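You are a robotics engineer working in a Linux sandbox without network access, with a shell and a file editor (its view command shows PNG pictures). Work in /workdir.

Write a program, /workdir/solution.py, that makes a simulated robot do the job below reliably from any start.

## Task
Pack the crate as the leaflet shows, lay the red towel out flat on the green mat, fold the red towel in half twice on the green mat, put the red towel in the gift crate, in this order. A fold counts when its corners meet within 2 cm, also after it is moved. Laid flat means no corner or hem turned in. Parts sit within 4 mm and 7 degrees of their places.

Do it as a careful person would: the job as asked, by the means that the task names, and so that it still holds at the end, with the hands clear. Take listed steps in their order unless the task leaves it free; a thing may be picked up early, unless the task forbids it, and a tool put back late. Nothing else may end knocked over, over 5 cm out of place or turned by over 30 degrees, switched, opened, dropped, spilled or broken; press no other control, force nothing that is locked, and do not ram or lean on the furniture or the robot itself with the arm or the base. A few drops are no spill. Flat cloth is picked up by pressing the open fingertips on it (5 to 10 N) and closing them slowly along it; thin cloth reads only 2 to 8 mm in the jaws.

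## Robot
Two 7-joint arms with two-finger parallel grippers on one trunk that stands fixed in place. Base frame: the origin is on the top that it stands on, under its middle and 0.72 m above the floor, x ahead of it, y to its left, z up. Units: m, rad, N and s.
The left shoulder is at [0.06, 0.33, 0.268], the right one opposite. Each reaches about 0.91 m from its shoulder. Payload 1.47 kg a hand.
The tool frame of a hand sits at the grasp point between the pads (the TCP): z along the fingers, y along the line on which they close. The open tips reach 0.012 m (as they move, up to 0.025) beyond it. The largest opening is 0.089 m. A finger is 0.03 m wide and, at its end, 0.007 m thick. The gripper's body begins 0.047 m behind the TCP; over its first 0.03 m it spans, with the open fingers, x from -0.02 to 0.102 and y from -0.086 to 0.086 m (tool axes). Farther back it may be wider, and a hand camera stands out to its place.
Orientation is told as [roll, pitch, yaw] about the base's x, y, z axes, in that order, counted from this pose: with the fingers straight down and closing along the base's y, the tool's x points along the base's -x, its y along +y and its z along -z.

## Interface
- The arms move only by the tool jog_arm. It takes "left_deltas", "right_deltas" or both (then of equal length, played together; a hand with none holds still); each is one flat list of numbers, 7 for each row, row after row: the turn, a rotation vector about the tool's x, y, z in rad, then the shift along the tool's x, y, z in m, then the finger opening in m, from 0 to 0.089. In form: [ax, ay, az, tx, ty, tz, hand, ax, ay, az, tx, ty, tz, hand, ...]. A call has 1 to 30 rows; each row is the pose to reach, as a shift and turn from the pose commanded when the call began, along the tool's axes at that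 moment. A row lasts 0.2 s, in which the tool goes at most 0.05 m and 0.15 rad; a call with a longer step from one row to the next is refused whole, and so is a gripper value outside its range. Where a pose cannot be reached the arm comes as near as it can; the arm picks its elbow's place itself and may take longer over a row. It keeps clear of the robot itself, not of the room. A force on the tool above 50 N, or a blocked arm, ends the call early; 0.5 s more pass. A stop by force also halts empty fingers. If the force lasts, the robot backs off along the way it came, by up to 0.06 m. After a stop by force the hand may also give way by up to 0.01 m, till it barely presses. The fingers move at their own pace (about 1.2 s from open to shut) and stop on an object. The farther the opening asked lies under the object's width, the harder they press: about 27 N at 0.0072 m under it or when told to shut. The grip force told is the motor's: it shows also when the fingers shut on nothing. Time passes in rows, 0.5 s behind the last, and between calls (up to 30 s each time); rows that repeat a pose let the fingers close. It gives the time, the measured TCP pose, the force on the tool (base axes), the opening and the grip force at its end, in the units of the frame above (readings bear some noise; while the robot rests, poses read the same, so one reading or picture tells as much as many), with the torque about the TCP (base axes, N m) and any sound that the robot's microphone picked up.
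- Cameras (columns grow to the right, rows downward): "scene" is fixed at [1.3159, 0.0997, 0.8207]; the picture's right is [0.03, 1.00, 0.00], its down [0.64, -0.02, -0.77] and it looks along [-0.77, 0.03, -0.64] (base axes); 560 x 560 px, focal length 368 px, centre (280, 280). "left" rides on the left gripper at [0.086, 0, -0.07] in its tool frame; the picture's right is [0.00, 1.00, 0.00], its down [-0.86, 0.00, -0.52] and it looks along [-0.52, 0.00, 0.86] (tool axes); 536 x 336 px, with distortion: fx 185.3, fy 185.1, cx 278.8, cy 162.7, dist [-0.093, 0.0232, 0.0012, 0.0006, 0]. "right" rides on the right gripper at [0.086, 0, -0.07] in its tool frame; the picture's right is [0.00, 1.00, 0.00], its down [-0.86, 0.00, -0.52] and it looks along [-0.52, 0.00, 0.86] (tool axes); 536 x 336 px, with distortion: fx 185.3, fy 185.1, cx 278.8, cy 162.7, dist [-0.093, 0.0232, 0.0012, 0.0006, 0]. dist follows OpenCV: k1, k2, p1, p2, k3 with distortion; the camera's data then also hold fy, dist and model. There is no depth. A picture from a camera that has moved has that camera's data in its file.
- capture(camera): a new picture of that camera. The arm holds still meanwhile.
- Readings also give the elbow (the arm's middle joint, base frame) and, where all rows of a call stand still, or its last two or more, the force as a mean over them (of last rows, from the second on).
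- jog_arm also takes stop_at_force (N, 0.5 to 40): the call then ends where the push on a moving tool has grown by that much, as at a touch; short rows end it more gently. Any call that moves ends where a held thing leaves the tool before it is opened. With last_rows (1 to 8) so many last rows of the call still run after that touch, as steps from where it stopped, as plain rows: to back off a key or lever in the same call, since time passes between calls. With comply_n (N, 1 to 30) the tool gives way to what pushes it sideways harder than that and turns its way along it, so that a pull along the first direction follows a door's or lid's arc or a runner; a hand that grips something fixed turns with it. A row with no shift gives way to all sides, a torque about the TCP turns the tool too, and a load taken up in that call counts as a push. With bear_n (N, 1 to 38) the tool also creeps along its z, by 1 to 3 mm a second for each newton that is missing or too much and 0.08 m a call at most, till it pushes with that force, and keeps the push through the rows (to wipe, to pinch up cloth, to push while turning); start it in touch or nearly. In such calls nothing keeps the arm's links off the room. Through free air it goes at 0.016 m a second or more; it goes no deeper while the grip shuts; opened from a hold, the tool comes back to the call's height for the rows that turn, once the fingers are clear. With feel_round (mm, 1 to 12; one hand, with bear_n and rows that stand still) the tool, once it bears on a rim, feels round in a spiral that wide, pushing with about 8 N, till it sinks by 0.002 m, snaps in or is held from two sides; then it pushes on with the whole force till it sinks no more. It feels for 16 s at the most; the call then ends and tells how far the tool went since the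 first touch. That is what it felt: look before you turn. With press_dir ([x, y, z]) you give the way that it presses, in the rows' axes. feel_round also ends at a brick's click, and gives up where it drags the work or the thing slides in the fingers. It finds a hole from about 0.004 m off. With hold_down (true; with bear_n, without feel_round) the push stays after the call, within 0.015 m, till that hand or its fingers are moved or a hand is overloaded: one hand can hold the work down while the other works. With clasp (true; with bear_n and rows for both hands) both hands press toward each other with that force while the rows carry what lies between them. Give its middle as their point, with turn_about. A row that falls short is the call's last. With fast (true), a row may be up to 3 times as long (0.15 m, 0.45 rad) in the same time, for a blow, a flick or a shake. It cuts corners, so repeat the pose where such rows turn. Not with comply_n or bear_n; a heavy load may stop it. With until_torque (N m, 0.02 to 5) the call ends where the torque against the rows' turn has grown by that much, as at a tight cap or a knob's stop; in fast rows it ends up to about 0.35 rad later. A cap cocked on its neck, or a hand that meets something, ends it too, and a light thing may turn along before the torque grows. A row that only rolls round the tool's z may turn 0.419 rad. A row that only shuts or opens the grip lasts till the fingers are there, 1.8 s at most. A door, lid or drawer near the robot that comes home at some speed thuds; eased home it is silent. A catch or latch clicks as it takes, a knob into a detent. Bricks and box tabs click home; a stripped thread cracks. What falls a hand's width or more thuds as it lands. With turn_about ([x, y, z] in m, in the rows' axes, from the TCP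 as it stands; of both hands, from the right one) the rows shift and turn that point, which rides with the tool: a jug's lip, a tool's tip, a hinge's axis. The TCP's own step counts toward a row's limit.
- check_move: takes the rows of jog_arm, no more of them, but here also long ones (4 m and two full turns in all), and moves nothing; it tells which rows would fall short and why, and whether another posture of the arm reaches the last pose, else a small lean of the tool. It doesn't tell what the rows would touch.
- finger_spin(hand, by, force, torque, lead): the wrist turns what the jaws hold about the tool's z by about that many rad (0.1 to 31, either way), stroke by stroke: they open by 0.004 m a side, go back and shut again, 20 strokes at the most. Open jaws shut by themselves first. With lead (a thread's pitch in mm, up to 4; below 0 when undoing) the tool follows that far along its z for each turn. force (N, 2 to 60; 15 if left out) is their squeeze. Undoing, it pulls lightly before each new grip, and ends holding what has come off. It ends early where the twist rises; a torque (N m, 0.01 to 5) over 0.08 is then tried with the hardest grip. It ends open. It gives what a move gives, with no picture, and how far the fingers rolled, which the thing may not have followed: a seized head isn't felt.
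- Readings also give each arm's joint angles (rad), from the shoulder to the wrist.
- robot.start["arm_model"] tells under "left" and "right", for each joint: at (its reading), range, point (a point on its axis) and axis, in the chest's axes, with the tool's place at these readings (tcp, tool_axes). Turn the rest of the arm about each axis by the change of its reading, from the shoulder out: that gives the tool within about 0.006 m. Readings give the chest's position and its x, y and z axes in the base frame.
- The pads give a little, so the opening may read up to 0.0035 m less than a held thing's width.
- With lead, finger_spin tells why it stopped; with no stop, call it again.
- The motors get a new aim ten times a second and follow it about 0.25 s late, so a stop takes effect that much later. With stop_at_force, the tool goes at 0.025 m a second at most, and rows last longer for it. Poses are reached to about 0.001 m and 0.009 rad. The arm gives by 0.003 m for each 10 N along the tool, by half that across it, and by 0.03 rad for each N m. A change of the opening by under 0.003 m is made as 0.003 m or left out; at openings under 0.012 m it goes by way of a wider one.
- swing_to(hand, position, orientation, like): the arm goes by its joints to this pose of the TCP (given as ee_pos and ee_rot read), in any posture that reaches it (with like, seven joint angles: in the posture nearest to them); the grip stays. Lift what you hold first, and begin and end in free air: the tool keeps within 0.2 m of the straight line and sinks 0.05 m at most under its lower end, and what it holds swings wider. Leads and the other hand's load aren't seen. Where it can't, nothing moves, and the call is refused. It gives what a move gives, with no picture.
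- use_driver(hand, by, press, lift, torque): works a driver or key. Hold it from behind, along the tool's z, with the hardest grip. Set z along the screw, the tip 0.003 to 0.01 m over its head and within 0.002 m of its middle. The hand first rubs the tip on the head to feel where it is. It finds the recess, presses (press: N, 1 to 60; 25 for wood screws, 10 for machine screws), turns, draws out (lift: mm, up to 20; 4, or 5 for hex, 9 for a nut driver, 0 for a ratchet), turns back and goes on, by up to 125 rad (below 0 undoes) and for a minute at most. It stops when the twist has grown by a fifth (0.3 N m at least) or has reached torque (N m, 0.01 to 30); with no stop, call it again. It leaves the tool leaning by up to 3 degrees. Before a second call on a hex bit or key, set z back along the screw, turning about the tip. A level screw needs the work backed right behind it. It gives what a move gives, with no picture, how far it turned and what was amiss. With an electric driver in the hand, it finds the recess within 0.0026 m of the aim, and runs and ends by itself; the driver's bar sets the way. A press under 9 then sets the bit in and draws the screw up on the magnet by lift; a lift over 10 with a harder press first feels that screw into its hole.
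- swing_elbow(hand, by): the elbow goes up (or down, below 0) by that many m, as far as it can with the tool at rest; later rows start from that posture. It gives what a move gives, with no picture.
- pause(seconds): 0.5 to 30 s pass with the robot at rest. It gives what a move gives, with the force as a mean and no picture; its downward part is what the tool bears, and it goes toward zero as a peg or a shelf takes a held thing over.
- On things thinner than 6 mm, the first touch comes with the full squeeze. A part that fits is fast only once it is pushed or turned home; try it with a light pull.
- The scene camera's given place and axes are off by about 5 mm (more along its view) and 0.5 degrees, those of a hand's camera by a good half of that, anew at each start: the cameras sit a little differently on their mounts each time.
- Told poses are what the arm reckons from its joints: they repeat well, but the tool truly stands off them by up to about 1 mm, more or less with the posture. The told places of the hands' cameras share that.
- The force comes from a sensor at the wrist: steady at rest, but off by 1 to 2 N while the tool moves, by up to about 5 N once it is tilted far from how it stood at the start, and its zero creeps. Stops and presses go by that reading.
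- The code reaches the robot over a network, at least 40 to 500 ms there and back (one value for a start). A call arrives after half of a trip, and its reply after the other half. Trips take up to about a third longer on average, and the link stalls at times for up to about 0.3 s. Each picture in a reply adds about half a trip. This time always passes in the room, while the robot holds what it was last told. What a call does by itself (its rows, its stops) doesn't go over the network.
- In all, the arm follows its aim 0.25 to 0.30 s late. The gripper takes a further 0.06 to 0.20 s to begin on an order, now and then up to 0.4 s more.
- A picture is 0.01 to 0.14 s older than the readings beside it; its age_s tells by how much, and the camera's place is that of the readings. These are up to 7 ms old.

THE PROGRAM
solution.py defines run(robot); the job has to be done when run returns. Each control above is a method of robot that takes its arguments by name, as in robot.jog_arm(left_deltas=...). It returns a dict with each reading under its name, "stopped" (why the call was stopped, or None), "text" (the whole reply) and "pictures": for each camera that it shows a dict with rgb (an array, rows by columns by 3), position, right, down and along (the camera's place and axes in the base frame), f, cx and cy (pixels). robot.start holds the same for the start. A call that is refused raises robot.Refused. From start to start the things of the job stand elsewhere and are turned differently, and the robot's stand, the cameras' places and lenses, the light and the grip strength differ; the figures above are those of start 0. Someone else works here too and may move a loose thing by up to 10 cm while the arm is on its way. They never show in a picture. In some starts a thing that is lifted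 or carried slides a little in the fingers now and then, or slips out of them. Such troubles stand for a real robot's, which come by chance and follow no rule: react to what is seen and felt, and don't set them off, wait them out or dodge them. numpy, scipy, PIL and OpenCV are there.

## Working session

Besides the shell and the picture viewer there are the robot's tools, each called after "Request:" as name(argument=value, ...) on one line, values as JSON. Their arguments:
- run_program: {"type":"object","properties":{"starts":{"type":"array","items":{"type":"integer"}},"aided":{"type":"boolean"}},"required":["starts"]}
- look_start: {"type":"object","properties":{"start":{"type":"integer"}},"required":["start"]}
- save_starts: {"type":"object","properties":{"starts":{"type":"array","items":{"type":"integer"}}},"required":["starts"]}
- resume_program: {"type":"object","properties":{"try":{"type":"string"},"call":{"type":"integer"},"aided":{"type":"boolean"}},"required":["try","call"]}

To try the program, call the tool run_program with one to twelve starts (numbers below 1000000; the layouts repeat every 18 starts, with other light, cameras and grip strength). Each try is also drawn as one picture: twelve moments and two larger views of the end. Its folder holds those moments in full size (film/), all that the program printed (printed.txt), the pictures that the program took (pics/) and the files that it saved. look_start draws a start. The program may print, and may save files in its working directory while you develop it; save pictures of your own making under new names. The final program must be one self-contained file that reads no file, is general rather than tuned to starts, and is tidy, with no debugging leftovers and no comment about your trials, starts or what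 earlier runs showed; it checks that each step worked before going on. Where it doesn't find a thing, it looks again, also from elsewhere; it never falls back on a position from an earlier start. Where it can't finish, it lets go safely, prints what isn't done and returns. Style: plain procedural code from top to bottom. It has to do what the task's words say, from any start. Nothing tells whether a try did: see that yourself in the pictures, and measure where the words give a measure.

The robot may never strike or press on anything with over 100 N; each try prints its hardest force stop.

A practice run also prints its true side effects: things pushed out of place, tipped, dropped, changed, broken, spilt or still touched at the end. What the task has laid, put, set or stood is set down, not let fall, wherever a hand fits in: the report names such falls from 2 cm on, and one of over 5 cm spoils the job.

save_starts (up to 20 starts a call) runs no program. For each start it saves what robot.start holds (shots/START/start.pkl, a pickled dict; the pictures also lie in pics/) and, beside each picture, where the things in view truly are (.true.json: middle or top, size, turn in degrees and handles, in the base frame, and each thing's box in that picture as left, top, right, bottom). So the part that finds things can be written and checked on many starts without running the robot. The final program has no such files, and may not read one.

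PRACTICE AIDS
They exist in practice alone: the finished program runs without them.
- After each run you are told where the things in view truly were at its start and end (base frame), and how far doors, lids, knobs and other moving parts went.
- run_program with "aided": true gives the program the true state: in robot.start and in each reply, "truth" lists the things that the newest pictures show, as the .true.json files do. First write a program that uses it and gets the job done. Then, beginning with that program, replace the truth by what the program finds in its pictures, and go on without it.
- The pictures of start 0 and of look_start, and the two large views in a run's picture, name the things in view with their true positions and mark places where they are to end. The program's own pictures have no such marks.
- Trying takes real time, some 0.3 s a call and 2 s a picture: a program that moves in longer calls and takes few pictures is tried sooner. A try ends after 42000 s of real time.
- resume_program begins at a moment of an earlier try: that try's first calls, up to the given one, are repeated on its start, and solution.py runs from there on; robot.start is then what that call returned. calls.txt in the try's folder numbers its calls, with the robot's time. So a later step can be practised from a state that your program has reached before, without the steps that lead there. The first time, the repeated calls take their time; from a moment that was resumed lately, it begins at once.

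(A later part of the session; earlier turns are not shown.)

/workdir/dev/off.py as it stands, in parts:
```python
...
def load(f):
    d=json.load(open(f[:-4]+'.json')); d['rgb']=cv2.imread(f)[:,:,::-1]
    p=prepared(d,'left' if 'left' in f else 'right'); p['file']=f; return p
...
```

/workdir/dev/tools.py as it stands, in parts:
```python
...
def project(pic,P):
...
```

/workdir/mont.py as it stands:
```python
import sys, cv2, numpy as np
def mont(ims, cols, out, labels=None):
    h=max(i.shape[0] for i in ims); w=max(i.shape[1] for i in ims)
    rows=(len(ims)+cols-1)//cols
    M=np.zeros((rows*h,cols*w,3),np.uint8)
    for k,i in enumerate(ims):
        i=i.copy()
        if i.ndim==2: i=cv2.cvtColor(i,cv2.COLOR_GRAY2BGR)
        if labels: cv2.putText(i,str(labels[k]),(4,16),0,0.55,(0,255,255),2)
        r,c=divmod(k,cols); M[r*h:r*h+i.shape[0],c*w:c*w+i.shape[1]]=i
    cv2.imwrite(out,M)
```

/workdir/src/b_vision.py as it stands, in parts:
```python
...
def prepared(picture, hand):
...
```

```bash
cd /workdir; cat src/c_things.py src/d_pack.py | tail -n +401
```

```text
        back, front = passing(name, off - slots, 0.00015).T
        if "short" in name and abs(z - foot - NOTCH_LEVEL - 0.003) < 0.007:
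            belief *= (0.05 + back) * (1 - 0.95 * front)
        elif not -0.0035 < z - foot - RIM < (0.004 if "long" in name else 0.01):
            break
        elif "short" in name:
            belief *= 1 - 0.95 * back
        else:
            contact = -(torque[1] + foot * push[0]) / push[2] / length
            belief *= (1 - 0.95 * back * (contact < 0.27)) * (1 - 0.95 * front * (contact > -0.27))
    return False


def put_board(name, flip):
    """Sets a board into its slots. If it does not go in, it is stood on the crate's floor for a new grip."""
    colour, _, height = BOARDS[name]
    z, over = DIVIDER_TOP + 0.022 + height - GRIP_DEPTH, CARRY_HEIGHT["left"]
    for doubt in (0.0007, 0.0009, 0.0011, 0.0013):
        look_at_crate(lambda: grip_pose(place_in_crate(name), z, flip), over)
        note("hold", part(name), pose("left")[0])
        if slide_in(name, flip, doubt):
            break
        over = z
        stand_board("left", name, free_floor(), FLOOR, over)
        set_fingers("left", 0.0)
        note("regripped", part(name))
        if not holds_part("left", BOARD_THICKNESS):
            raise Trouble(f"the {name} has slipped out of the fingers")
    else:
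        raise Trouble(f"the {name} did not go in")
    put_away("left", name, place_in_crate(name), SEATS[name], LOOSE)
    outline = board_outline(name, SEATS[name])
    seen, share = fit([look("left")], outline[outline[:, 0, 2] > RIM], colour, place_in_crate(name))
    note("check", name, (seen - place_in_crate(name)) * 1e3, round(share, 2), part(name))
    if share < 0.5:
        raise Trouble(f"the {name} does not stand in its place")


# ---------------------------------------------------------------- tins

TIN_GRIP_DEPTH = 0.004
TIN_LOOSE, TIN_TIGHT = TIN_WIDTH + 0.006, TIN_WIDTH - 0.008


def leaning(yaw, lean):
    """Fingers down, tipped toward the camera's side, so that the hand's body stays high."""
    return tool_axes(yaw, -lean * along(yaw))


def round_frame(place):
    return at_height(place, 0), np.eye(3)


def tin_grip(hand, name):
    """A yaw and lean that reach a tin and keep the open fingers off its neighbours."""
    place = at_height(state["places"][name], state["feet"][name] + TINS[name][1] - TIN_GRIP_DEPTH)
    others = [at_height(other, place[2]) for key, other in state["places"].items() if key != name]

    def cost(grip):
        tips = [place + side * 0.05 * along(grip[0] + np.pi / 2) for side in (-1, 1)]
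        room = min([0.075] + [norm(tip - other) for tip in tips for other in others])
        return grip[1] + 0.1 * wrist_turn(hand, place, grip[0]) - 40 * room

    grips = [(bearing_of(hand, place) + np.pi + aside, lean) for aside in np.radians(np.arange(-90, 91, 15))
             for lean in (0.0, 0.2, 0.4, 0.6) if distance_of(hand, place) < 0.7 + 0.27 * lean * np.cos(aside)]
    for yaw, lean in sorted(grips, key=cost)[:12]:
        if can_reach(hand, place, leaning(yaw, lean)):
            return yaw, lean
    raise Trouble(f"the {name} is out of reach")


def take_tin(hand, name):
    """Takes a tin near its top; gives the lean of the hand."""
    colour, height = TINS[name]
    yaw, lean = tin_grip(hand, name)
    axes, place, foot = leaning(yaw, lean), state["places"][name], state["feet"][name]
    travel(hand, at_height(place, foot + height) - 0.07 * axes[:, 2], axes, CARRY_HEIGHT[hand], OPEN)
    place, share = fit([look(hand)], tin_outline(name, foot), colour, place[:2], (14, 8, 4, 2), round_frame)
    note(name, place, round(share, 2), round(yaw, 2), lean, part(name))
    if share < 0.5:
        raise Trouble(f"the {name} is not where it was")
    grip = at_height(place, foot + height - TIN_GRIP_DEPTH)
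    move(hand, grip - 0.04 * axes[:, 2], width=0.075)
    if move(hand, grip, step=0.005, stop_at_force=3.0):
        raise Trouble(f"the fingers met something at the {name}")
    set_fingers(hand, TIN_TIGHT)
    if not holds_part(hand, TIN_WIDTH):
        raise Trouble(f"the fingers missed the {name}")
    return lean


def tin_pose(hand, place, z, lean):
    """A pose over a place, square to it, with the lean that keeps a held tin upright."""
    for yaw in sorted(place[2] + np.pi / 2 * np.arange(4), key=lambda yaw: wrist_turn(hand, place, yaw)):
        low = at_height(place, 0.06), leaning(yaw, lean)
        if not cramped(hand, *low) and can_reach(hand, *low):
            return at_height(place, z), low[1]
    raise Trouble(f"the {hand} hand cannot set the tin down there")


def stand_tin(hand, name, place, floor, lean):
    z = floor + TINS[name][1] - TIN_GRIP_DEPTH
    travel(hand, *tin_pose(hand, place, z + 0.03, lean), CARRY_HEIGHT[hand])
    descend(hand, z - 0.004, 3.0, step=0.003)


def put_tin(name, lean):
    """Sets a tin into its cell; if it does not stand in the middle, takes it by its top and shifts it."""
    colour, height = TINS[name]
    z, outline = FLOOR + height - TIN_GRIP_DEPTH, tin_outline(name, FLOOR)
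    look_at_crate(lambda: tin_pose("left", place_in_crate(name), z + 0.075, lean))
    move("left", at_height(place_in_crate(name), z + 0.068))
    descend("left", z - 0.004, 3.0, step=0.003)
    note(name, "down", round(pose("left")[0][2] - z, 4))
    if pose("left")[0][2] > z + 0.025:
        raise Trouble(f"the {name} did not go into its cell")
    for _ in range(3):
        put_away("left", name, place_in_crate(name), FLOOR, TIN_LOOSE)
        picture = follow_crate() or look("left")
        goal = place_in_crate(name)
        seen, share = fit([picture], outline[outline[:, 0, 2] > DIVIDER_TOP], colour, goal[:2], (12, 6, 3, 2), round_frame)
        note("check", name, (seen - goal[:2]) * 1e3, round(share, 2), part(name))
        if share < 0.4:
            break
        if norm(seen - goal[:2]) < 0.0028:
            return
        move("left", at_height(seen, z + 0.04), width=0.066)
        descend("left", DIVIDER_TOP + 0.025 + 0.015 * lean, 3.0, step=0.003)
        set_fingers("left", TIN_TIGHT)
        move("left", at_height(goal, aim("left")[0][2] + 0.002), step=0.002)
        descend("left", aim("left")[0][2] - 0.004, 3.0, step=0.001)
    raise Trouble(f"the {name} does not stand in its place")


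# ---------------------------------------------------------------- packing the crate

def hand_for(name, place):
    """The left hand packs; the right one fetches what is too far from it."""
    return "left" if distance_of("left", place) < (0.8 if name in TINS else 0.69) else "right"


def pass_over(name):
    """The right hand stands a part on the table in front of the mat, where the left one reaches it."""
    place = shifted(state["mat"], 0, MAT_SIZE[1] / 2 + 0.05)
    park("left")
    if name in BOARDS:
        stand_board("right", name, shifted(place, 0, 0, take_board("right", name, place)), 0.0, SAFE_HEIGHT)
    else:
        stand_tin("right", name, place, 0.0, take_tin("right", name))
    put_away("right", name, place, 0.0, opening("right") + 0.012)
    note("passed", part(name))
    park("right")


def pack_part(name):
    if hand_for(name, state["places"][name]) == "right":
        pass_over(name)
    if name in BOARDS:
        put_board(name, take_board("left", name, place_in_crate(name)))
    else:
        put_tin(name, take_tin("left", name))
    del state["places"][name]


def free_hand(hand, name):
    """Lifts a hand clear after a trouble; a part that it still holds is stood where it can be taken again."""
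    if not holds_part(hand, BOARD_THICKNESS if name in BOARDS else TIN_WIDTH):
        set_fingers(hand, min(opening(hand) + 0.012, OPEN))
        rise(hand, CARRY_HEIGHT[hand])
        return
    place, floor = (free_floor(), FLOOR) if hand == "left" else (state["places"][name], state["feet"][name])
    yaw, lean = yaw_and_lean(aim(hand)[1])
    if name in BOARDS:
        stand_board(hand, name, place, floor, CARRY_HEIGHT[hand])
    else:
        stand_tin(hand, name, np.r_[place[:2], yaw], floor, norm(lean))
    put_away(hand, name, place, floor, opening(hand) + 0.012)


def find_again(name):
    """Looks anew for a board, or for all the tins that are left."""
    old = state["places"][name]
    hand = hand_for(name, old)
    if name in BOARDS:
        pictures = views_round(hand, old, 0.26, CARRY_HEIGHT[hand])
        guesses = spot_boards(pictures, name, (old, 0.15), count=2) if name in DIVIDERS else []
        guess = min(guesses, key=lambda guess: norm(guess[:2] - old[:2]), default=old)
        state["places"][name] = refine_board(pictures, name, np.r_[guess[:2], old[2] + wrap(guess[2] - old[2], np.pi)])
        return
    pictures = []
    for tin in (tin for tin in TINS if tin in state["places"]):
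        area = (state["places"][tin], 0.2)
        state["places"][tin] = find(tin, lambda views: spot_tin(views, tin, area), pictures, hand, bearing_of(hand, old))
        note("found", tin, state["places"][tin], part(tin))


def pack_crate(pictures):
    """Puts the parts into the crate in the leaflet's order."""
    rack = find("rack with the dividers", spot_rack, pictures)[0]
    state["feet"] = {name: RACK_TOP if name in BOARDS else 0.0 for name in PLACES}
    for tin in TINS:
        state["places"][tin] = find(tin, lambda views: spot_tin(views, tin, (rack, 0.33)), pictures)
        note("found", tin, state["places"][tin])
    measure_boards(hand_for("long divider", rack), rack)
    for name in PLACES:
        for tries_left in (3, 2, 1, 0):
            try:
                pack_part(name)
                break
            except Trouble as trouble:
                note("TROUBLE", trouble)
                shot()
                note(part(name))
                for hand in HANDS:
                    free_hand(hand, name)
                if not tries_left:
                    raise
                print("Once more:", trouble)
                find_again(name)
```

Request:
run_program(starts=[120,121,122,123,124,125], aided=true)

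```text
start 120: the program ran to its end; ended at 330 s after 200 calls; force stops 0; side effects: none; picture: runs/113_start120/film.png
truly, at the start (base frame, m): long divider middle [0.544, 0.056, 0.031], turned -135.0 degrees; short divider middle [0.47, 0.067, 0.031], turned -135.0 degrees; short divider middle [0.428, 0.11, 0.031], turned -135.0 degrees; greeting board middle [0.527, 0.166, 0.049], turned 135.0 degrees; tea tin middle [0.547, -0.038, 0.035], turned 168.0 degrees; candle tin middle [0.695, 0.024, 0.031], turned 128.0 degrees; cocoa tin middle [0.612, 0.247, 0.033], turned -96.0 degrees; red towel middle [0.29, 0.318, 0.024], its own corners [[0.321, 0.336, 0.004], [0.21, 0.337, 0.004], [0.337, 0.259, 0.027], [0.419, 0.232, 0.004]], 23% lying open; green mat top [0.29, 0.368, 0.003], turned 135.0 degrees; gift crate top [0.064, 0.686, 0.005], turned 135.0 degrees; gift crate leaflet middle [0.379, -0.135, 0.133], turned 139.0 degrees
truly, at the end (base frame, m): long divider middle [0.526, 0.077, 0.019], turned -124.0 degrees; short divider middle [0.487, 0.092, 0.023], turned -101.0 degrees; short divider middle [0.317, 0.237, 0.014], turned -158.0 degrees; greeting board middle [0.466, 0.222, 0.033], turned -42.0 degrees; tea tin middle [0.602, -0.105, 0.026], turned -140.0 degrees; candle tin middle [0.635, 0.017, 0.026], turned -103.0 degrees; cocoa tin middle [0.569, 0.282, 0.033], turned -92.0 degrees; red towel middle [0.29, 0.319, 0.024], its own corners [[0.321, 0.336, 0.004], [0.21, 0.337, 0.004], [0.335, 0.262, 0.017], [0.418, 0.232, 0.004]], 24% lying open; green mat top [0.29, 0.368, 0.003], turned 135.0 degrees; gift crate top [0.064, 0.686, 0.005], turned 135.0 degrees; gift crate leaflet middle [0.379, -0.135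, 0.133], turned 139.0 degrees

start 121: the program ran to its end; ended at 309 s after 167 calls; force stops 0; side effects: none; picture: runs/113_start121/film.png
truly, at the start (base frame, m): long divider middle [0.544, 0.056, 0.031], turned -135.0 degrees; short divider middle [0.47, 0.067, 0.031], turned -135.0 degrees; short divider middle [0.428, 0.11, 0.031], turned -135.0 degrees; greeting board middle [0.527, 0.166, 0.049], turned 135.0 degrees; tea tin middle [0.661, 0.059, 0.035], turned -73.0 degrees; candle tin middle [0.694, 0.203, 0.031], turned -126.0 degrees; cocoa tin middle [0.61, 0.27, 0.033], turned -108.0 degrees; red towel middle [0.269, 0.386, 0.025], its own corners [[0.279, 0.375, 0.004], [0.181, 0.463, 0.009], [0.311, 0.311, 0.047], [0.346, 0.314, 0.004]], 20% lying open; green mat top [0.29, 0.368, 0.003], turned 135.0 degrees; gift crate top [0.064, 0.686, 0.005], turned 135.0 degrees; gift crate leaflet middle [0.409, -0.148, 0.133], turned 136.0 degrees
truly, at the end (base frame, m): long divider middle [0.511, 0.091, 0.031], turned -137.0 degrees; short divider middle [0.47, 0.067, 0.031], turned -135.0 degrees; short divider middle [0.424, 0.106, 0.031], turned -135.0 degrees; greeting board middle [0.437, 0.234, 0.031], turned 50.0 degrees; tea tin middle [0.611, 0.029, 0.035], turned -74.0 degrees; candle tin middle [0.662, 0.198, 0.031], turned -129.0 degrees; cocoa tin middle [0.45, 0.356, 0.036], turned -88.0 degrees; red towel middle [0.269, 0.386, 0.025], its own corners [[0.279, 0.375, 0.004], [0.181, 0.463, 0.009], [0.311, 0.311, 0.047], [0.346, 0.314, 0.004]], 20% lying open; green mat top [0.29, 0.368, 0.003], turned 135.0 degrees; gift crate top [0.064, 0.686, 0.005], turned 135.0 degrees; gift crate leaflet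 middle [0.409, -0.148, 0.133], turned 136.0 degrees

start 122: the program ran to its end; ended at 283 s after 166 calls; force stops 0; side effects: gc cocoa on the floor; picture: runs/113_start122/film.png
truly, at the start (base frame, m): long divider middle [0.544, 0.056, 0.031], turned -135.0 degrees; short divider middle [0.47, 0.067, 0.031], turned -135.0 degrees; short divider middle [0.428, 0.11, 0.031], turned -135.0 degrees; greeting board middle [0.527, 0.166, 0.049], turned 135.0 degrees; tea tin middle [0.607, 0.26, 0.035], turned 34.0 degrees; candle tin middle [0.764, 0.031, 0.031], turned -167.0 degrees; cocoa tin middle [0.657, 0.188, 0.033], turned 3.0 degrees; red towel middle [0.329, 0.382, 0.025], its own corners [[0.359, 0.404, 0.008], [0.248, 0.409, 0.004], [0.371, 0.319, 0.042], [0.462, 0.299, 0.004]], 23% lying open; green mat top [0.29, 0.368, 0.003], turned 135.0 degrees; gift crate top [0.064, 0.686, 0.005], turned 135.0 degrees; gift crate leaflet middle [0.383, -0.117, 0.133], turned 135.0 degrees
truly, at the end (base frame, m):

start 123: the program ran to its end; ended at 350 s after 190 calls; force stops 0; side effects: none; picture: runs/113_start123/film.png
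truly, at the start (base frame, m): long divider middle [0.544, 0.056, 0.031], turned -135.0 degrees; short divider middle [0.47, 0.067, 0.031], turned -135.0 degrees; short divider middle [0.428, 0.11, 0.031], turned -135.0 degrees; greeting board middle [0.527, 0.166, 0.049], turned 135.0 degrees; tea tin middle [0.567, 0.003, 0.035], turned 98.0 degrees; candle tin middle [0.682, 0.178, 0.031], turned -45.0 degrees; cocoa tin middle [0.608, 0.266, 0.033], turned 116.0 degrees; red towel middle [0.324, 0.374, 0.022], its own corners [[0.344, 0.394, 0.006], [0.254, 0.425, 0.004], [0.362, 0.321, 0.033], [0.409, 0.277, 0.004]], 27% lying open; green mat top [0.29, 0.368, 0.003], turned 135.0 degrees; gift crate top [0.064, 0.686, 0.005], turned 135.0 degrees; gift crate leaflet middle [0.378, -0.154, 0.133], turned 140.0 degrees
truly, at the end (base frame, m): long divider middle [0.452, 0.151, 0.03], turned -152.0 degrees; short divider middle [0.323, 0.164, 0.005], turned -117.0 degrees; short divider middle [0.428, 0.109, 0.031], turned -135.0 degrees; greeting board middle [0.546, 0.147, 0.049], turned 135.0 degrees; tea tin middle [0.567, -0.152, 0.026], turned -112.0 degrees; candle tin middle [0.419, 0.248, 0.029], turned 156.0 degrees; cocoa tin middle [0.637, 0.213, 0.026], turned 35.0 degrees; red towel middle [0.324, 0.374, 0.022], its own corners [[0.344, 0.394, 0.006], [0.254, 0.425, 0.004], [0.361, 0.32, 0.032], [0.409, 0.277, 0.004]], 27% lying open; green mat top [0.29, 0.368, 0.003], turned 135.0 degrees; gift crate top [0.064, 0.686, 0.005], turned 135.0 degrees; gift crate leaflet middle [0.378, -0.154, 0.133], turned 140.0 degrees

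start 124: the program ran to its end; ended at 389 s after 184 calls; force stops 0; side effects: none; picture: runs/113_start124/film.png
truly, at the start (base frame, m): long divider middle [0.544, 0.056, 0.031], turned -135.0 degrees; short divider middle [0.47, 0.067, 0.031], turned -135.0 degrees; short divider middle [0.428, 0.11, 0.031], turned -135.0 degrees; greeting board middle [0.527, 0.166, 0.049], turned 135.0 degrees; tea tin middle [0.686, 0.038, 0.035], turned 82.0 degrees; candle tin middle [0.783, 0.156, 0.031], turned 81.0 degrees; cocoa tin middle [0.554, -0.029, 0.033], turned -95.0 degrees; red towel middle [0.318, 0.314, 0.026], its own corners [[0.338, 0.298, 0.004], [0.245, 0.392, 0.004], [0.336, 0.247, 0.035], [0.406, 0.223, 0.004]], 22% lying open; green mat top [0.29, 0.368, 0.003], turned 135.0 degrees; gift crate top [0.064, 0.686, 0.005], turned 135.0 degrees; gift crate leaflet middle [0.41, -0.147, 0.133], turned 136.0 degrees
truly, at the end (base frame, m): long divider middle [0.403, 0.21, 0.008], turned -121.0 degrees; short divider middle [0.324, 0.217, 0.018], turned -139.0 degrees; short divider middle [0.375, 0.149, 0.01], turned -152.0 degrees; greeting board middle [0.499, 0.222, 0.016], turned 59.0 degrees; tea tin middle [0.622, 0.017, 0.035], turned 80.0 degrees; candle tin middle [0.622, 0.247, 0.031], turned 94.0 degrees; cocoa tin middle [0.427, -0.006, 0.041], turned 62.0 degrees; red towel middle [0.318, 0.313, 0.024], its own corners [[0.338, 0.298, 0.004], [0.245, 0.392, 0.004], [0.335, 0.248, 0.023], [0.407, 0.224, 0.004]], 22% lying open; green mat top [0.29, 0.368, 0.003], turned 135.0 degrees; gift crate top [0.064, 0.686, 0.005], turned 135.0 degrees; gift crate leaflet middle [0.409, -0.147, 0.133], turned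 136.0 degrees

start 125: the program ran to its end; ended at 328 s after 179 calls; force stops 0; side effects: none; picture: runs/113_start125/film.png
truly, at the start (base frame, m): long divider middle [0.544, 0.056, 0.031], turned -135.0 degrees; short divider middle [0.47, 0.067, 0.031], turned -135.0 degrees; short divider middle [0.428, 0.11, 0.031], turned -135.0 degrees; greeting board middle [0.527, 0.166, 0.049], turned 135.0 degrees; tea tin middle [0.575, -0.041, 0.035], turned 79.0 degrees; candle tin middle [0.65, 0.231, 0.031], turned -139.0 degrees; cocoa tin middle [0.563, 0.267, 0.033], turned 103.0 degrees; red towel middle [0.26, 0.365, 0.026], its own corners [[0.28, 0.357, 0.004], [0.183, 0.413, 0.004], [0.295, 0.301, 0.034], [0.329, 0.28, 0.004]], 23% lying open; green mat top [0.29, 0.368, 0.003], turned 135.0 degrees; gift crate top [0.064, 0.686, 0.005], turned 135.0 degrees; gift crate leaflet middle [0.383, -0.15, 0.133], turned 137.0 degrees
truly, at the end (base frame, m): long divider middle [0.493, 0.118, 0.026], turned -147.0 degrees; short divider middle [0.347, 0.09, 0.007], turned 88.0 degrees; short divider middle [0.428, 0.111, 0.031], turned -135.0 degrees; greeting board middle [0.444, 0.235, 0.031], turned 49.0 degrees; tea tin middle [0.418, 0.002, 0.026], turned 67.0 degrees; candle tin middle [0.687, 0.234, 0.031], turned -144.0 degrees; cocoa tin middle [0.472, 0.322, 0.036], turned 113.0 degrees; red towel middle [0.26, 0.365, 0.026], its own corners [[0.28, 0.357, 0.004], [0.183, 0.413, 0.004], [0.295, 0.301, 0.034], [0.329, 0.28, 0.004]], 23% lying open; green mat top [0.29, 0.368, 0.003], turned 135.0 degrees; gift crate top [0.064, 0.686, 0.005], turned 135.0 degrees; gift crate leaflet middle [0.383, -0.15,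 0.133], turned 137.0 degrees
```

```bash
cd /workdir; grep -h "dropped\|skip\|FAILED" runs/113_start*/log.txt; ls dev/data | wc -l; du -sh dev/data; cat dev/off.py
```

```text
# dropped long divider 5 [([0.526, 0.08, 0.018], -132.0, 67, 0.006)]
# dropped first short divider 12 [([0.47, 0.067, 0.031], -135.0, 0, 0.006), ([0.317, 0.237, 0.014], -158.0, 71, 0.003)]
# dropped second short divider 4 [([0.499, 0.068, 0.027], -113.0, 91, 0.019), ([0.317, 0.237, 0.014], -158.0, 71, 0.003)]
# dropped tea tin 2 [([0.602, -0.105, 0.026], -140.0, 89, -0.011)]
# dropped candle tin 9 [([0.635, 0.017, 0.026], -103.0, 89, -0.009)]
# dropped cocoa tin 5 [([0.569, 0.282, 0.033], -92.0, 0, 0.0)]
# dropped greeting board 3 [([0.466, 0.222, 0.033], -42.0, 92, 0.003)]
# skip tea tin the fingers met something at the tea tin
# dropped candle tin 5 [([0.662, 0.198, 0.031], -129.0, 0, 0.0)]
# dropped cocoa tin 9 [([0.45, 0.356, 0.036], -88.0, 0, 0.003)]
# dropped greeting board 6 [([0.437, 0.234, 0.031], 50.0, 90, 0.003)]
# dropped long divider 5 [([0.514, 0.088, 0.031], -137.0, 0, 0.006)]
# dropped first short divider 2 [([0.47, 0.067, 0.031], -135.0, 0, 0.006), ([0.424, 0.106, 0.031], -135.0, 0, 0.006)]
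# skip second short divider the fingers met something at the second short divider
# dropped first short divider 12 [([0.47, 0.067, 0.031], -135.0, 0, 0.006), ([0.33, 0.218, 0.028], -157.0, 0, 0.003)]
# dropped second short divider 11 [([0.389, 0.14, 0.007], -157.0, 87, 0.003), ([0.33, 0.218, 0.028], -157.0, 0, 0.003)]
# skip tea tin the tea tin is not where it was
# dropped candle tin 4 [([0.728, 0.02, 0.031], -179.0, 0, 0.0)]
# dropped cocoa tin 4 []
# dropped greeting board 8 []
# dropped long divider 6 []
# dropped greeting board 2 [([0.527, 0.166, 0.049], 135.0, 0, 0.006)]
# dropped long divider 10 [([0.456, 0.15, 0.031], -137.0, 13, 0.006)]
# skip first short divider the fingers missed the first short divider
# dropped second short divider 9 [([0.323, 0.164, 0.005], -117.0, 90, 0.003), ([0.428, 0.11, 0.031], -135.0, 0, 0.006)]
# dropped tea tin 2 [([0.567, -0.152, 0.026], -112.0, 89, -0.012)]
# dropped candle tin 12 [([0.419, 0.248, 0.029], 156.0, 89, -0.007)]
# dropped cocoa tin 4 [([0.637, 0.213, 0.026], 35.0, 89, -0.005)]
# dropped candle tin 12 [([0.622, 0.247, 0.031], 94.0, 0, 0.0)]
# dropped cocoa tin 11 [([0.427, -0.006, 0.041], 62.0, 43, -0.004)]
# dropped greeting board 11 [([0.499, 0.222, 0.016], 58.0, 76, 0.003)]
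# dropped long divider 11 [([0.403, 0.211, 0.008], -122.0, 84, 0.003)]
# dropped first short divider 9 [([0.47, 0.067, 0.031], -135.0, 0, 0.006), ([0.385, 0.147, 0.01], -150.0, 94, 0.006)]
# dropped second short divider 13 [([0.324, 0.217, 0.018], -139.0, 83, 0.003), ([0.375, 0.149, 0.01], -152.0, 94, 0.006)]
# skip tea tin the tea tin is not where it was
# dropped second short divider 7 [([0.366, 0.072, 0.007], 73.0, 92, 0.0), ([0.428, 0.11, 0.031], -134.0, 0, 0.006)]
# dropped tea tin 12 [([0.418, 0.001, 0.026], 68.0, 90, -0.01)]
# dropped candle tin 3 [([0.687, 0.234, 0.031], -144.0, 0, 0.0)]
# dropped cocoa tin 7 [([0.472, 0.322, 0.036], 113.0, 0, 0.003)]
# dropped greeting board 5 [([0.444, 0.235, 0.031], 49.0, 90, 0.003)]
# dropped long divider 6 [([0.493, 0.118, 0.026], -147.0, 41, 0.006)]
# skip first short divider the fingers met something at the first short divider
39
141M	dev/data
import sys; sys.path.insert(0,'/workdir')
from dev.h import *
import json,os
from mont import mont
state.update(mount={h:np.zeros(6) for h in HANDS},gains={h:np.ones(3) for h in HANDS})
def load(f):
    d=json.load(open(f[:-4]+'.json')); d['rgb']=cv2.imread(f)[:,:,::-1]
    p=prepared(d,'left' if 'left' in f else 'right'); p['file']=f; return p
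def loadrun(run): return [load(f) for f in sorted(glob.glob(f'/workdir/runs/{run}/pics/*.png')) if 'scene' not in f]
def truth(s):
    T={}
    for f in glob.glob(f'/workdir/shots/{s%18}/pics/*.true.json'):
        for t in json.load(open(f))['things']:
            p=np.array(t.get('centre',t.get('top'))); L=T.setdefault(t['name'],[])
            if not any(np.allclose(p,q) for q in L): L.append(p)
    return T
def overlay(pic,items,sc=2):
    im=cv2.resize(pic['rgb'][:,:,::-1].clip(0,255).astype(np.uint8),None,fx=sc,fy=sc,interpolation=cv2.INTER_CUBIC)
    for outline,frame,colour in items:
        v,f,q,n,w=find_edges(pic,outline,frame,colour,1.5); uv=project(pic,frame[0]+outline[:,0]@frame[1].T)
        for a,b,o in zip(uv[v],q[v],f[v]):
            cv2.circle(im,tuple(np.round((a+.5)*sc-.5).astype(int).tolist()),1,(255,0,0),-1)
            if o: cv2.circle(im,tuple(np.round((b+.5)*sc-.5).astype(int).tolist()),1,(0,0,255),-1)
    return im
```

```bash
cd /workdir; cat > dev/fall.py <<'E'
from off import *
def case(f):
    d=pickle.load(open(f,'rb')); s=int(os.path.basename(f).split('_')[0]); ref=pickle.load(open(f'/workdir/dev/data/{s}_ref.pkl','rb'))
    state.update(ref['st']); state['places']=d['places']
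    for k in('far','near'): d[k]=[prepared(r,h) for h,r in d[k]]
    d['ref']=ref; d['id']=os.path.basename(f)[:-4]; return d
FILES=[f for f in sorted(glob.glob('/workdir/dev/data/*_?.pkl'))]
def bgr(p): return p['rgb'][:,:,::-1].clip(0,255).astype(np.uint8)
E
cat > dev/x.py <<'E'
from fall import *
rows=[]
for k in ['120_0','120_1','120_2','124_0']:
    d=case(f'/workdir/dev/data/{k}.pkl'); rows.append(np.hstack([bgr(p)[:280] for p in [d['far'][1],d['near'][0],d['near'][2]]]))
    if k=='120_1': print([t for t in d['all'] if 'short' in t['name'] or 'tea' in t['name']])
cv2.imwrite('/workdir/v.png',np.vstack(rows))
E
cd dev; python x.py
```

```text
[{'name': 'short divider', 'centre': [0.47, 0.067, 0.031], 'size': [0.088, 0.004, 0.05], 'yaw': -135.0, 'tilt': 0, 'foot_top_z': [0.006, 0.056]}, {'name': 'short divider', 'centre': [0.317, 0.237, 0.014], 'size': [0.088, 0.004, 0.05], 'yaw': -158.0, 'tilt': 71, 'foot_top_z': [0.003, 0.025]}, {'name': 'tea tin', 'centre': [0.547, -0.038, 0.035], 'size': [0.053, 0.053, 0.07], 'yaw': 168.0, 'tilt': 0, 'foot_top_z': [0.0, 0.07]}]
```

View /workdir/v.png

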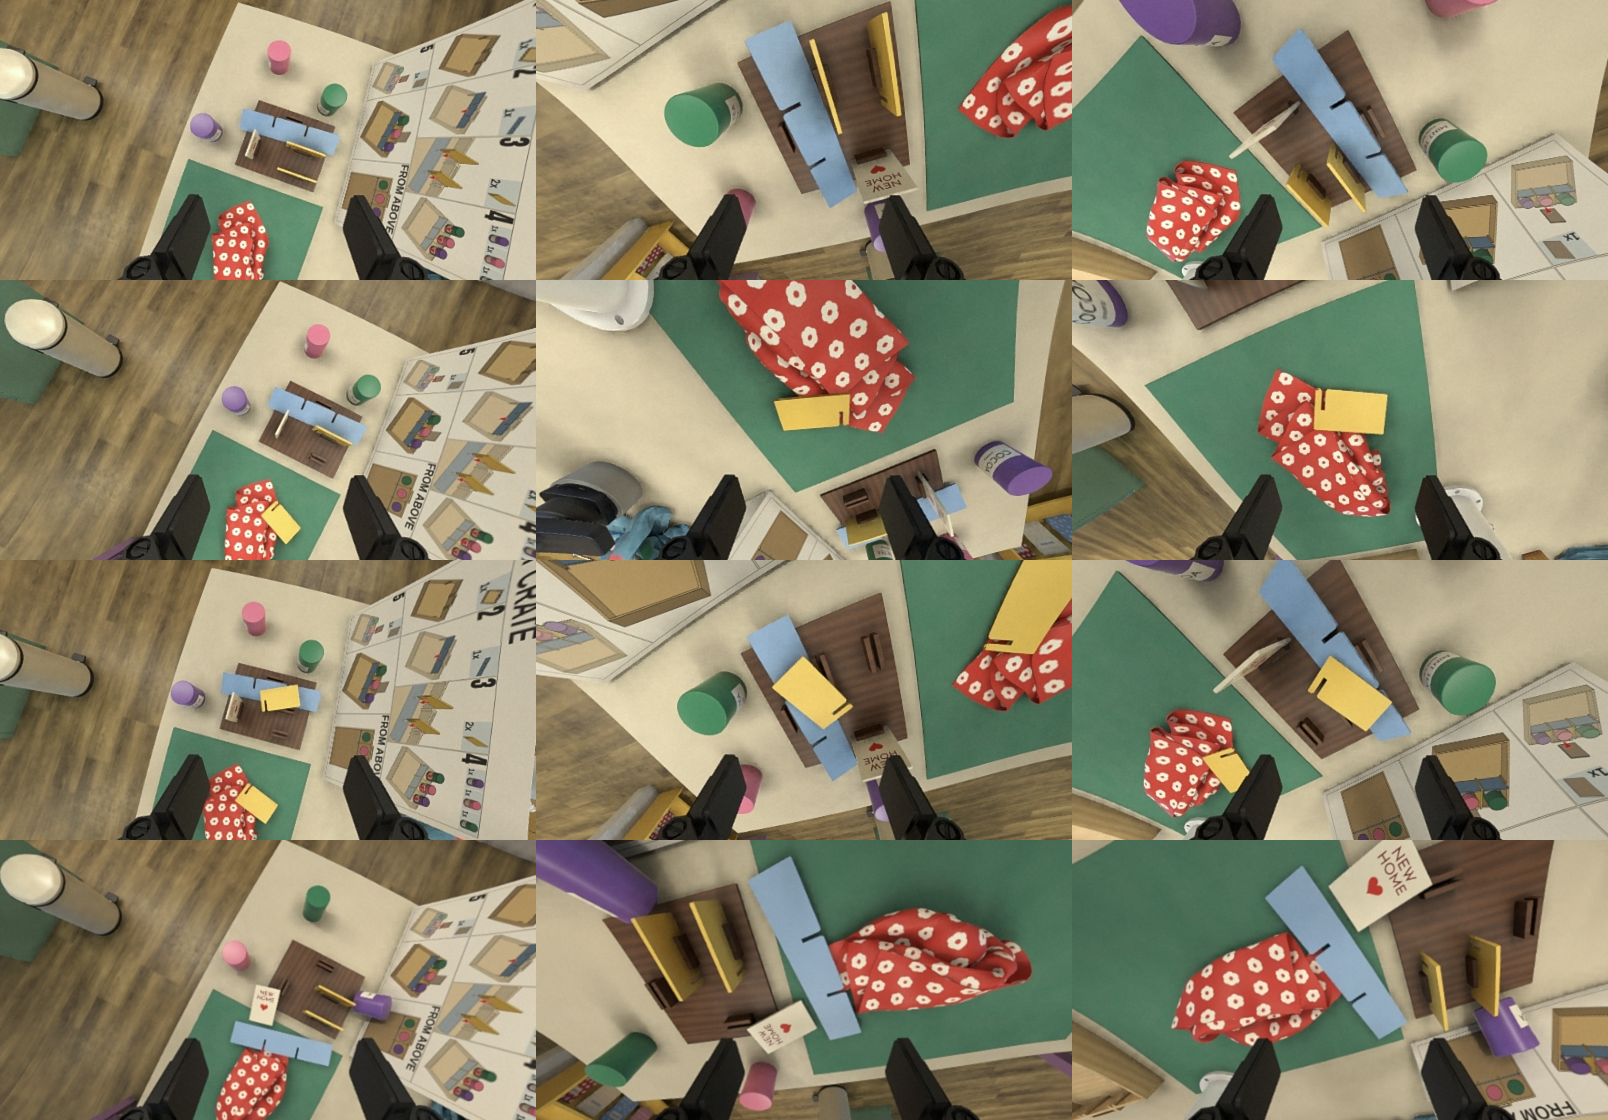

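```bash
cd /workdir; cat > dev/x.py <<'E'
from fall import *
rows=[]
for ks in [['120_3','120_4'],['123_3','123_4'],['123_5','125_3'],['121_5','124_5'],['120_6','124_6']]:
    row=[]
    for k in ks:
        d=case(f'/workdir/dev/data/{k}.pkl')
        for p in d['near']:
            c=project(p,np.array(d['truth'][0])); row.append(cv2.resize(cv2.getRectSubPix(bgr(p),(100,100),tuple(map(float,c))),None,fx=2,fy=2,interpolation=cv2.INTER_CUBIC))
    rows.append(np.hstack(row))
cv2.imwrite('/workdir/v.png',np.vstack(rows))
E
cd dev; python x.py
```

```text
(no output)
```

View /workdir/v.png

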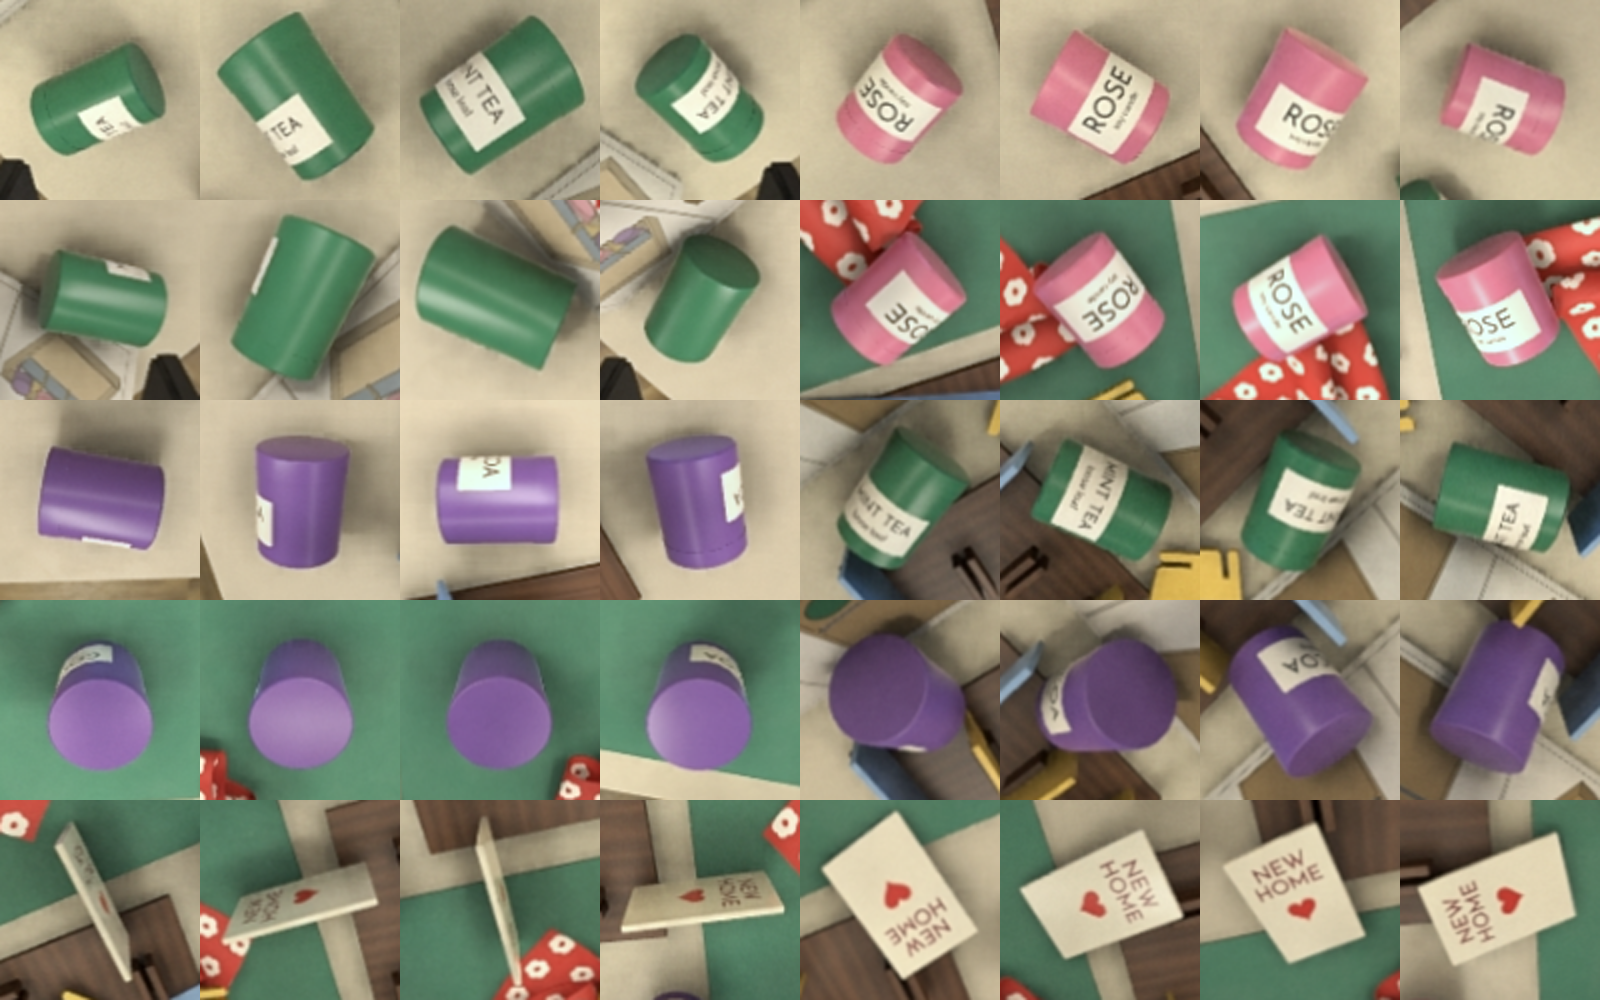

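```bash
cd /workdir; cat > dev/x.py <<'E'
from fall import *
rows=[]
for k in ['120_6','121_6','125_6','124_6','123_4','125_3']:
    d=case(f'/workdir/dev/data/{k}.pkl'); p=d['near'][1]; h,s,v=np.moveaxis(p['hsv'],-1,0)
    c=project(p,np.array(d['truth'][0])); cut=lambda im: cv2.resize(cv2.getRectSubPix(im,(200,100),tuple(map(float,c))),None,fx=2,fy=2,interpolation=cv2.INTER_NEAREST)
    g=lambda a: cv2.applyColorMap(np.clip(a*255,0,255).astype(np.uint8),cv2.COLORMAP_TURBO)
    rows.append(np.hstack([cut(bgr(p)),cut(g(((h+40)%360)/200)),cut(g(s)),cut(g(v))]))
cv2.imwrite('/workdir/v.png',np.vstack(rows))
E
cd dev; python x.py
```

```text
(no output)
```

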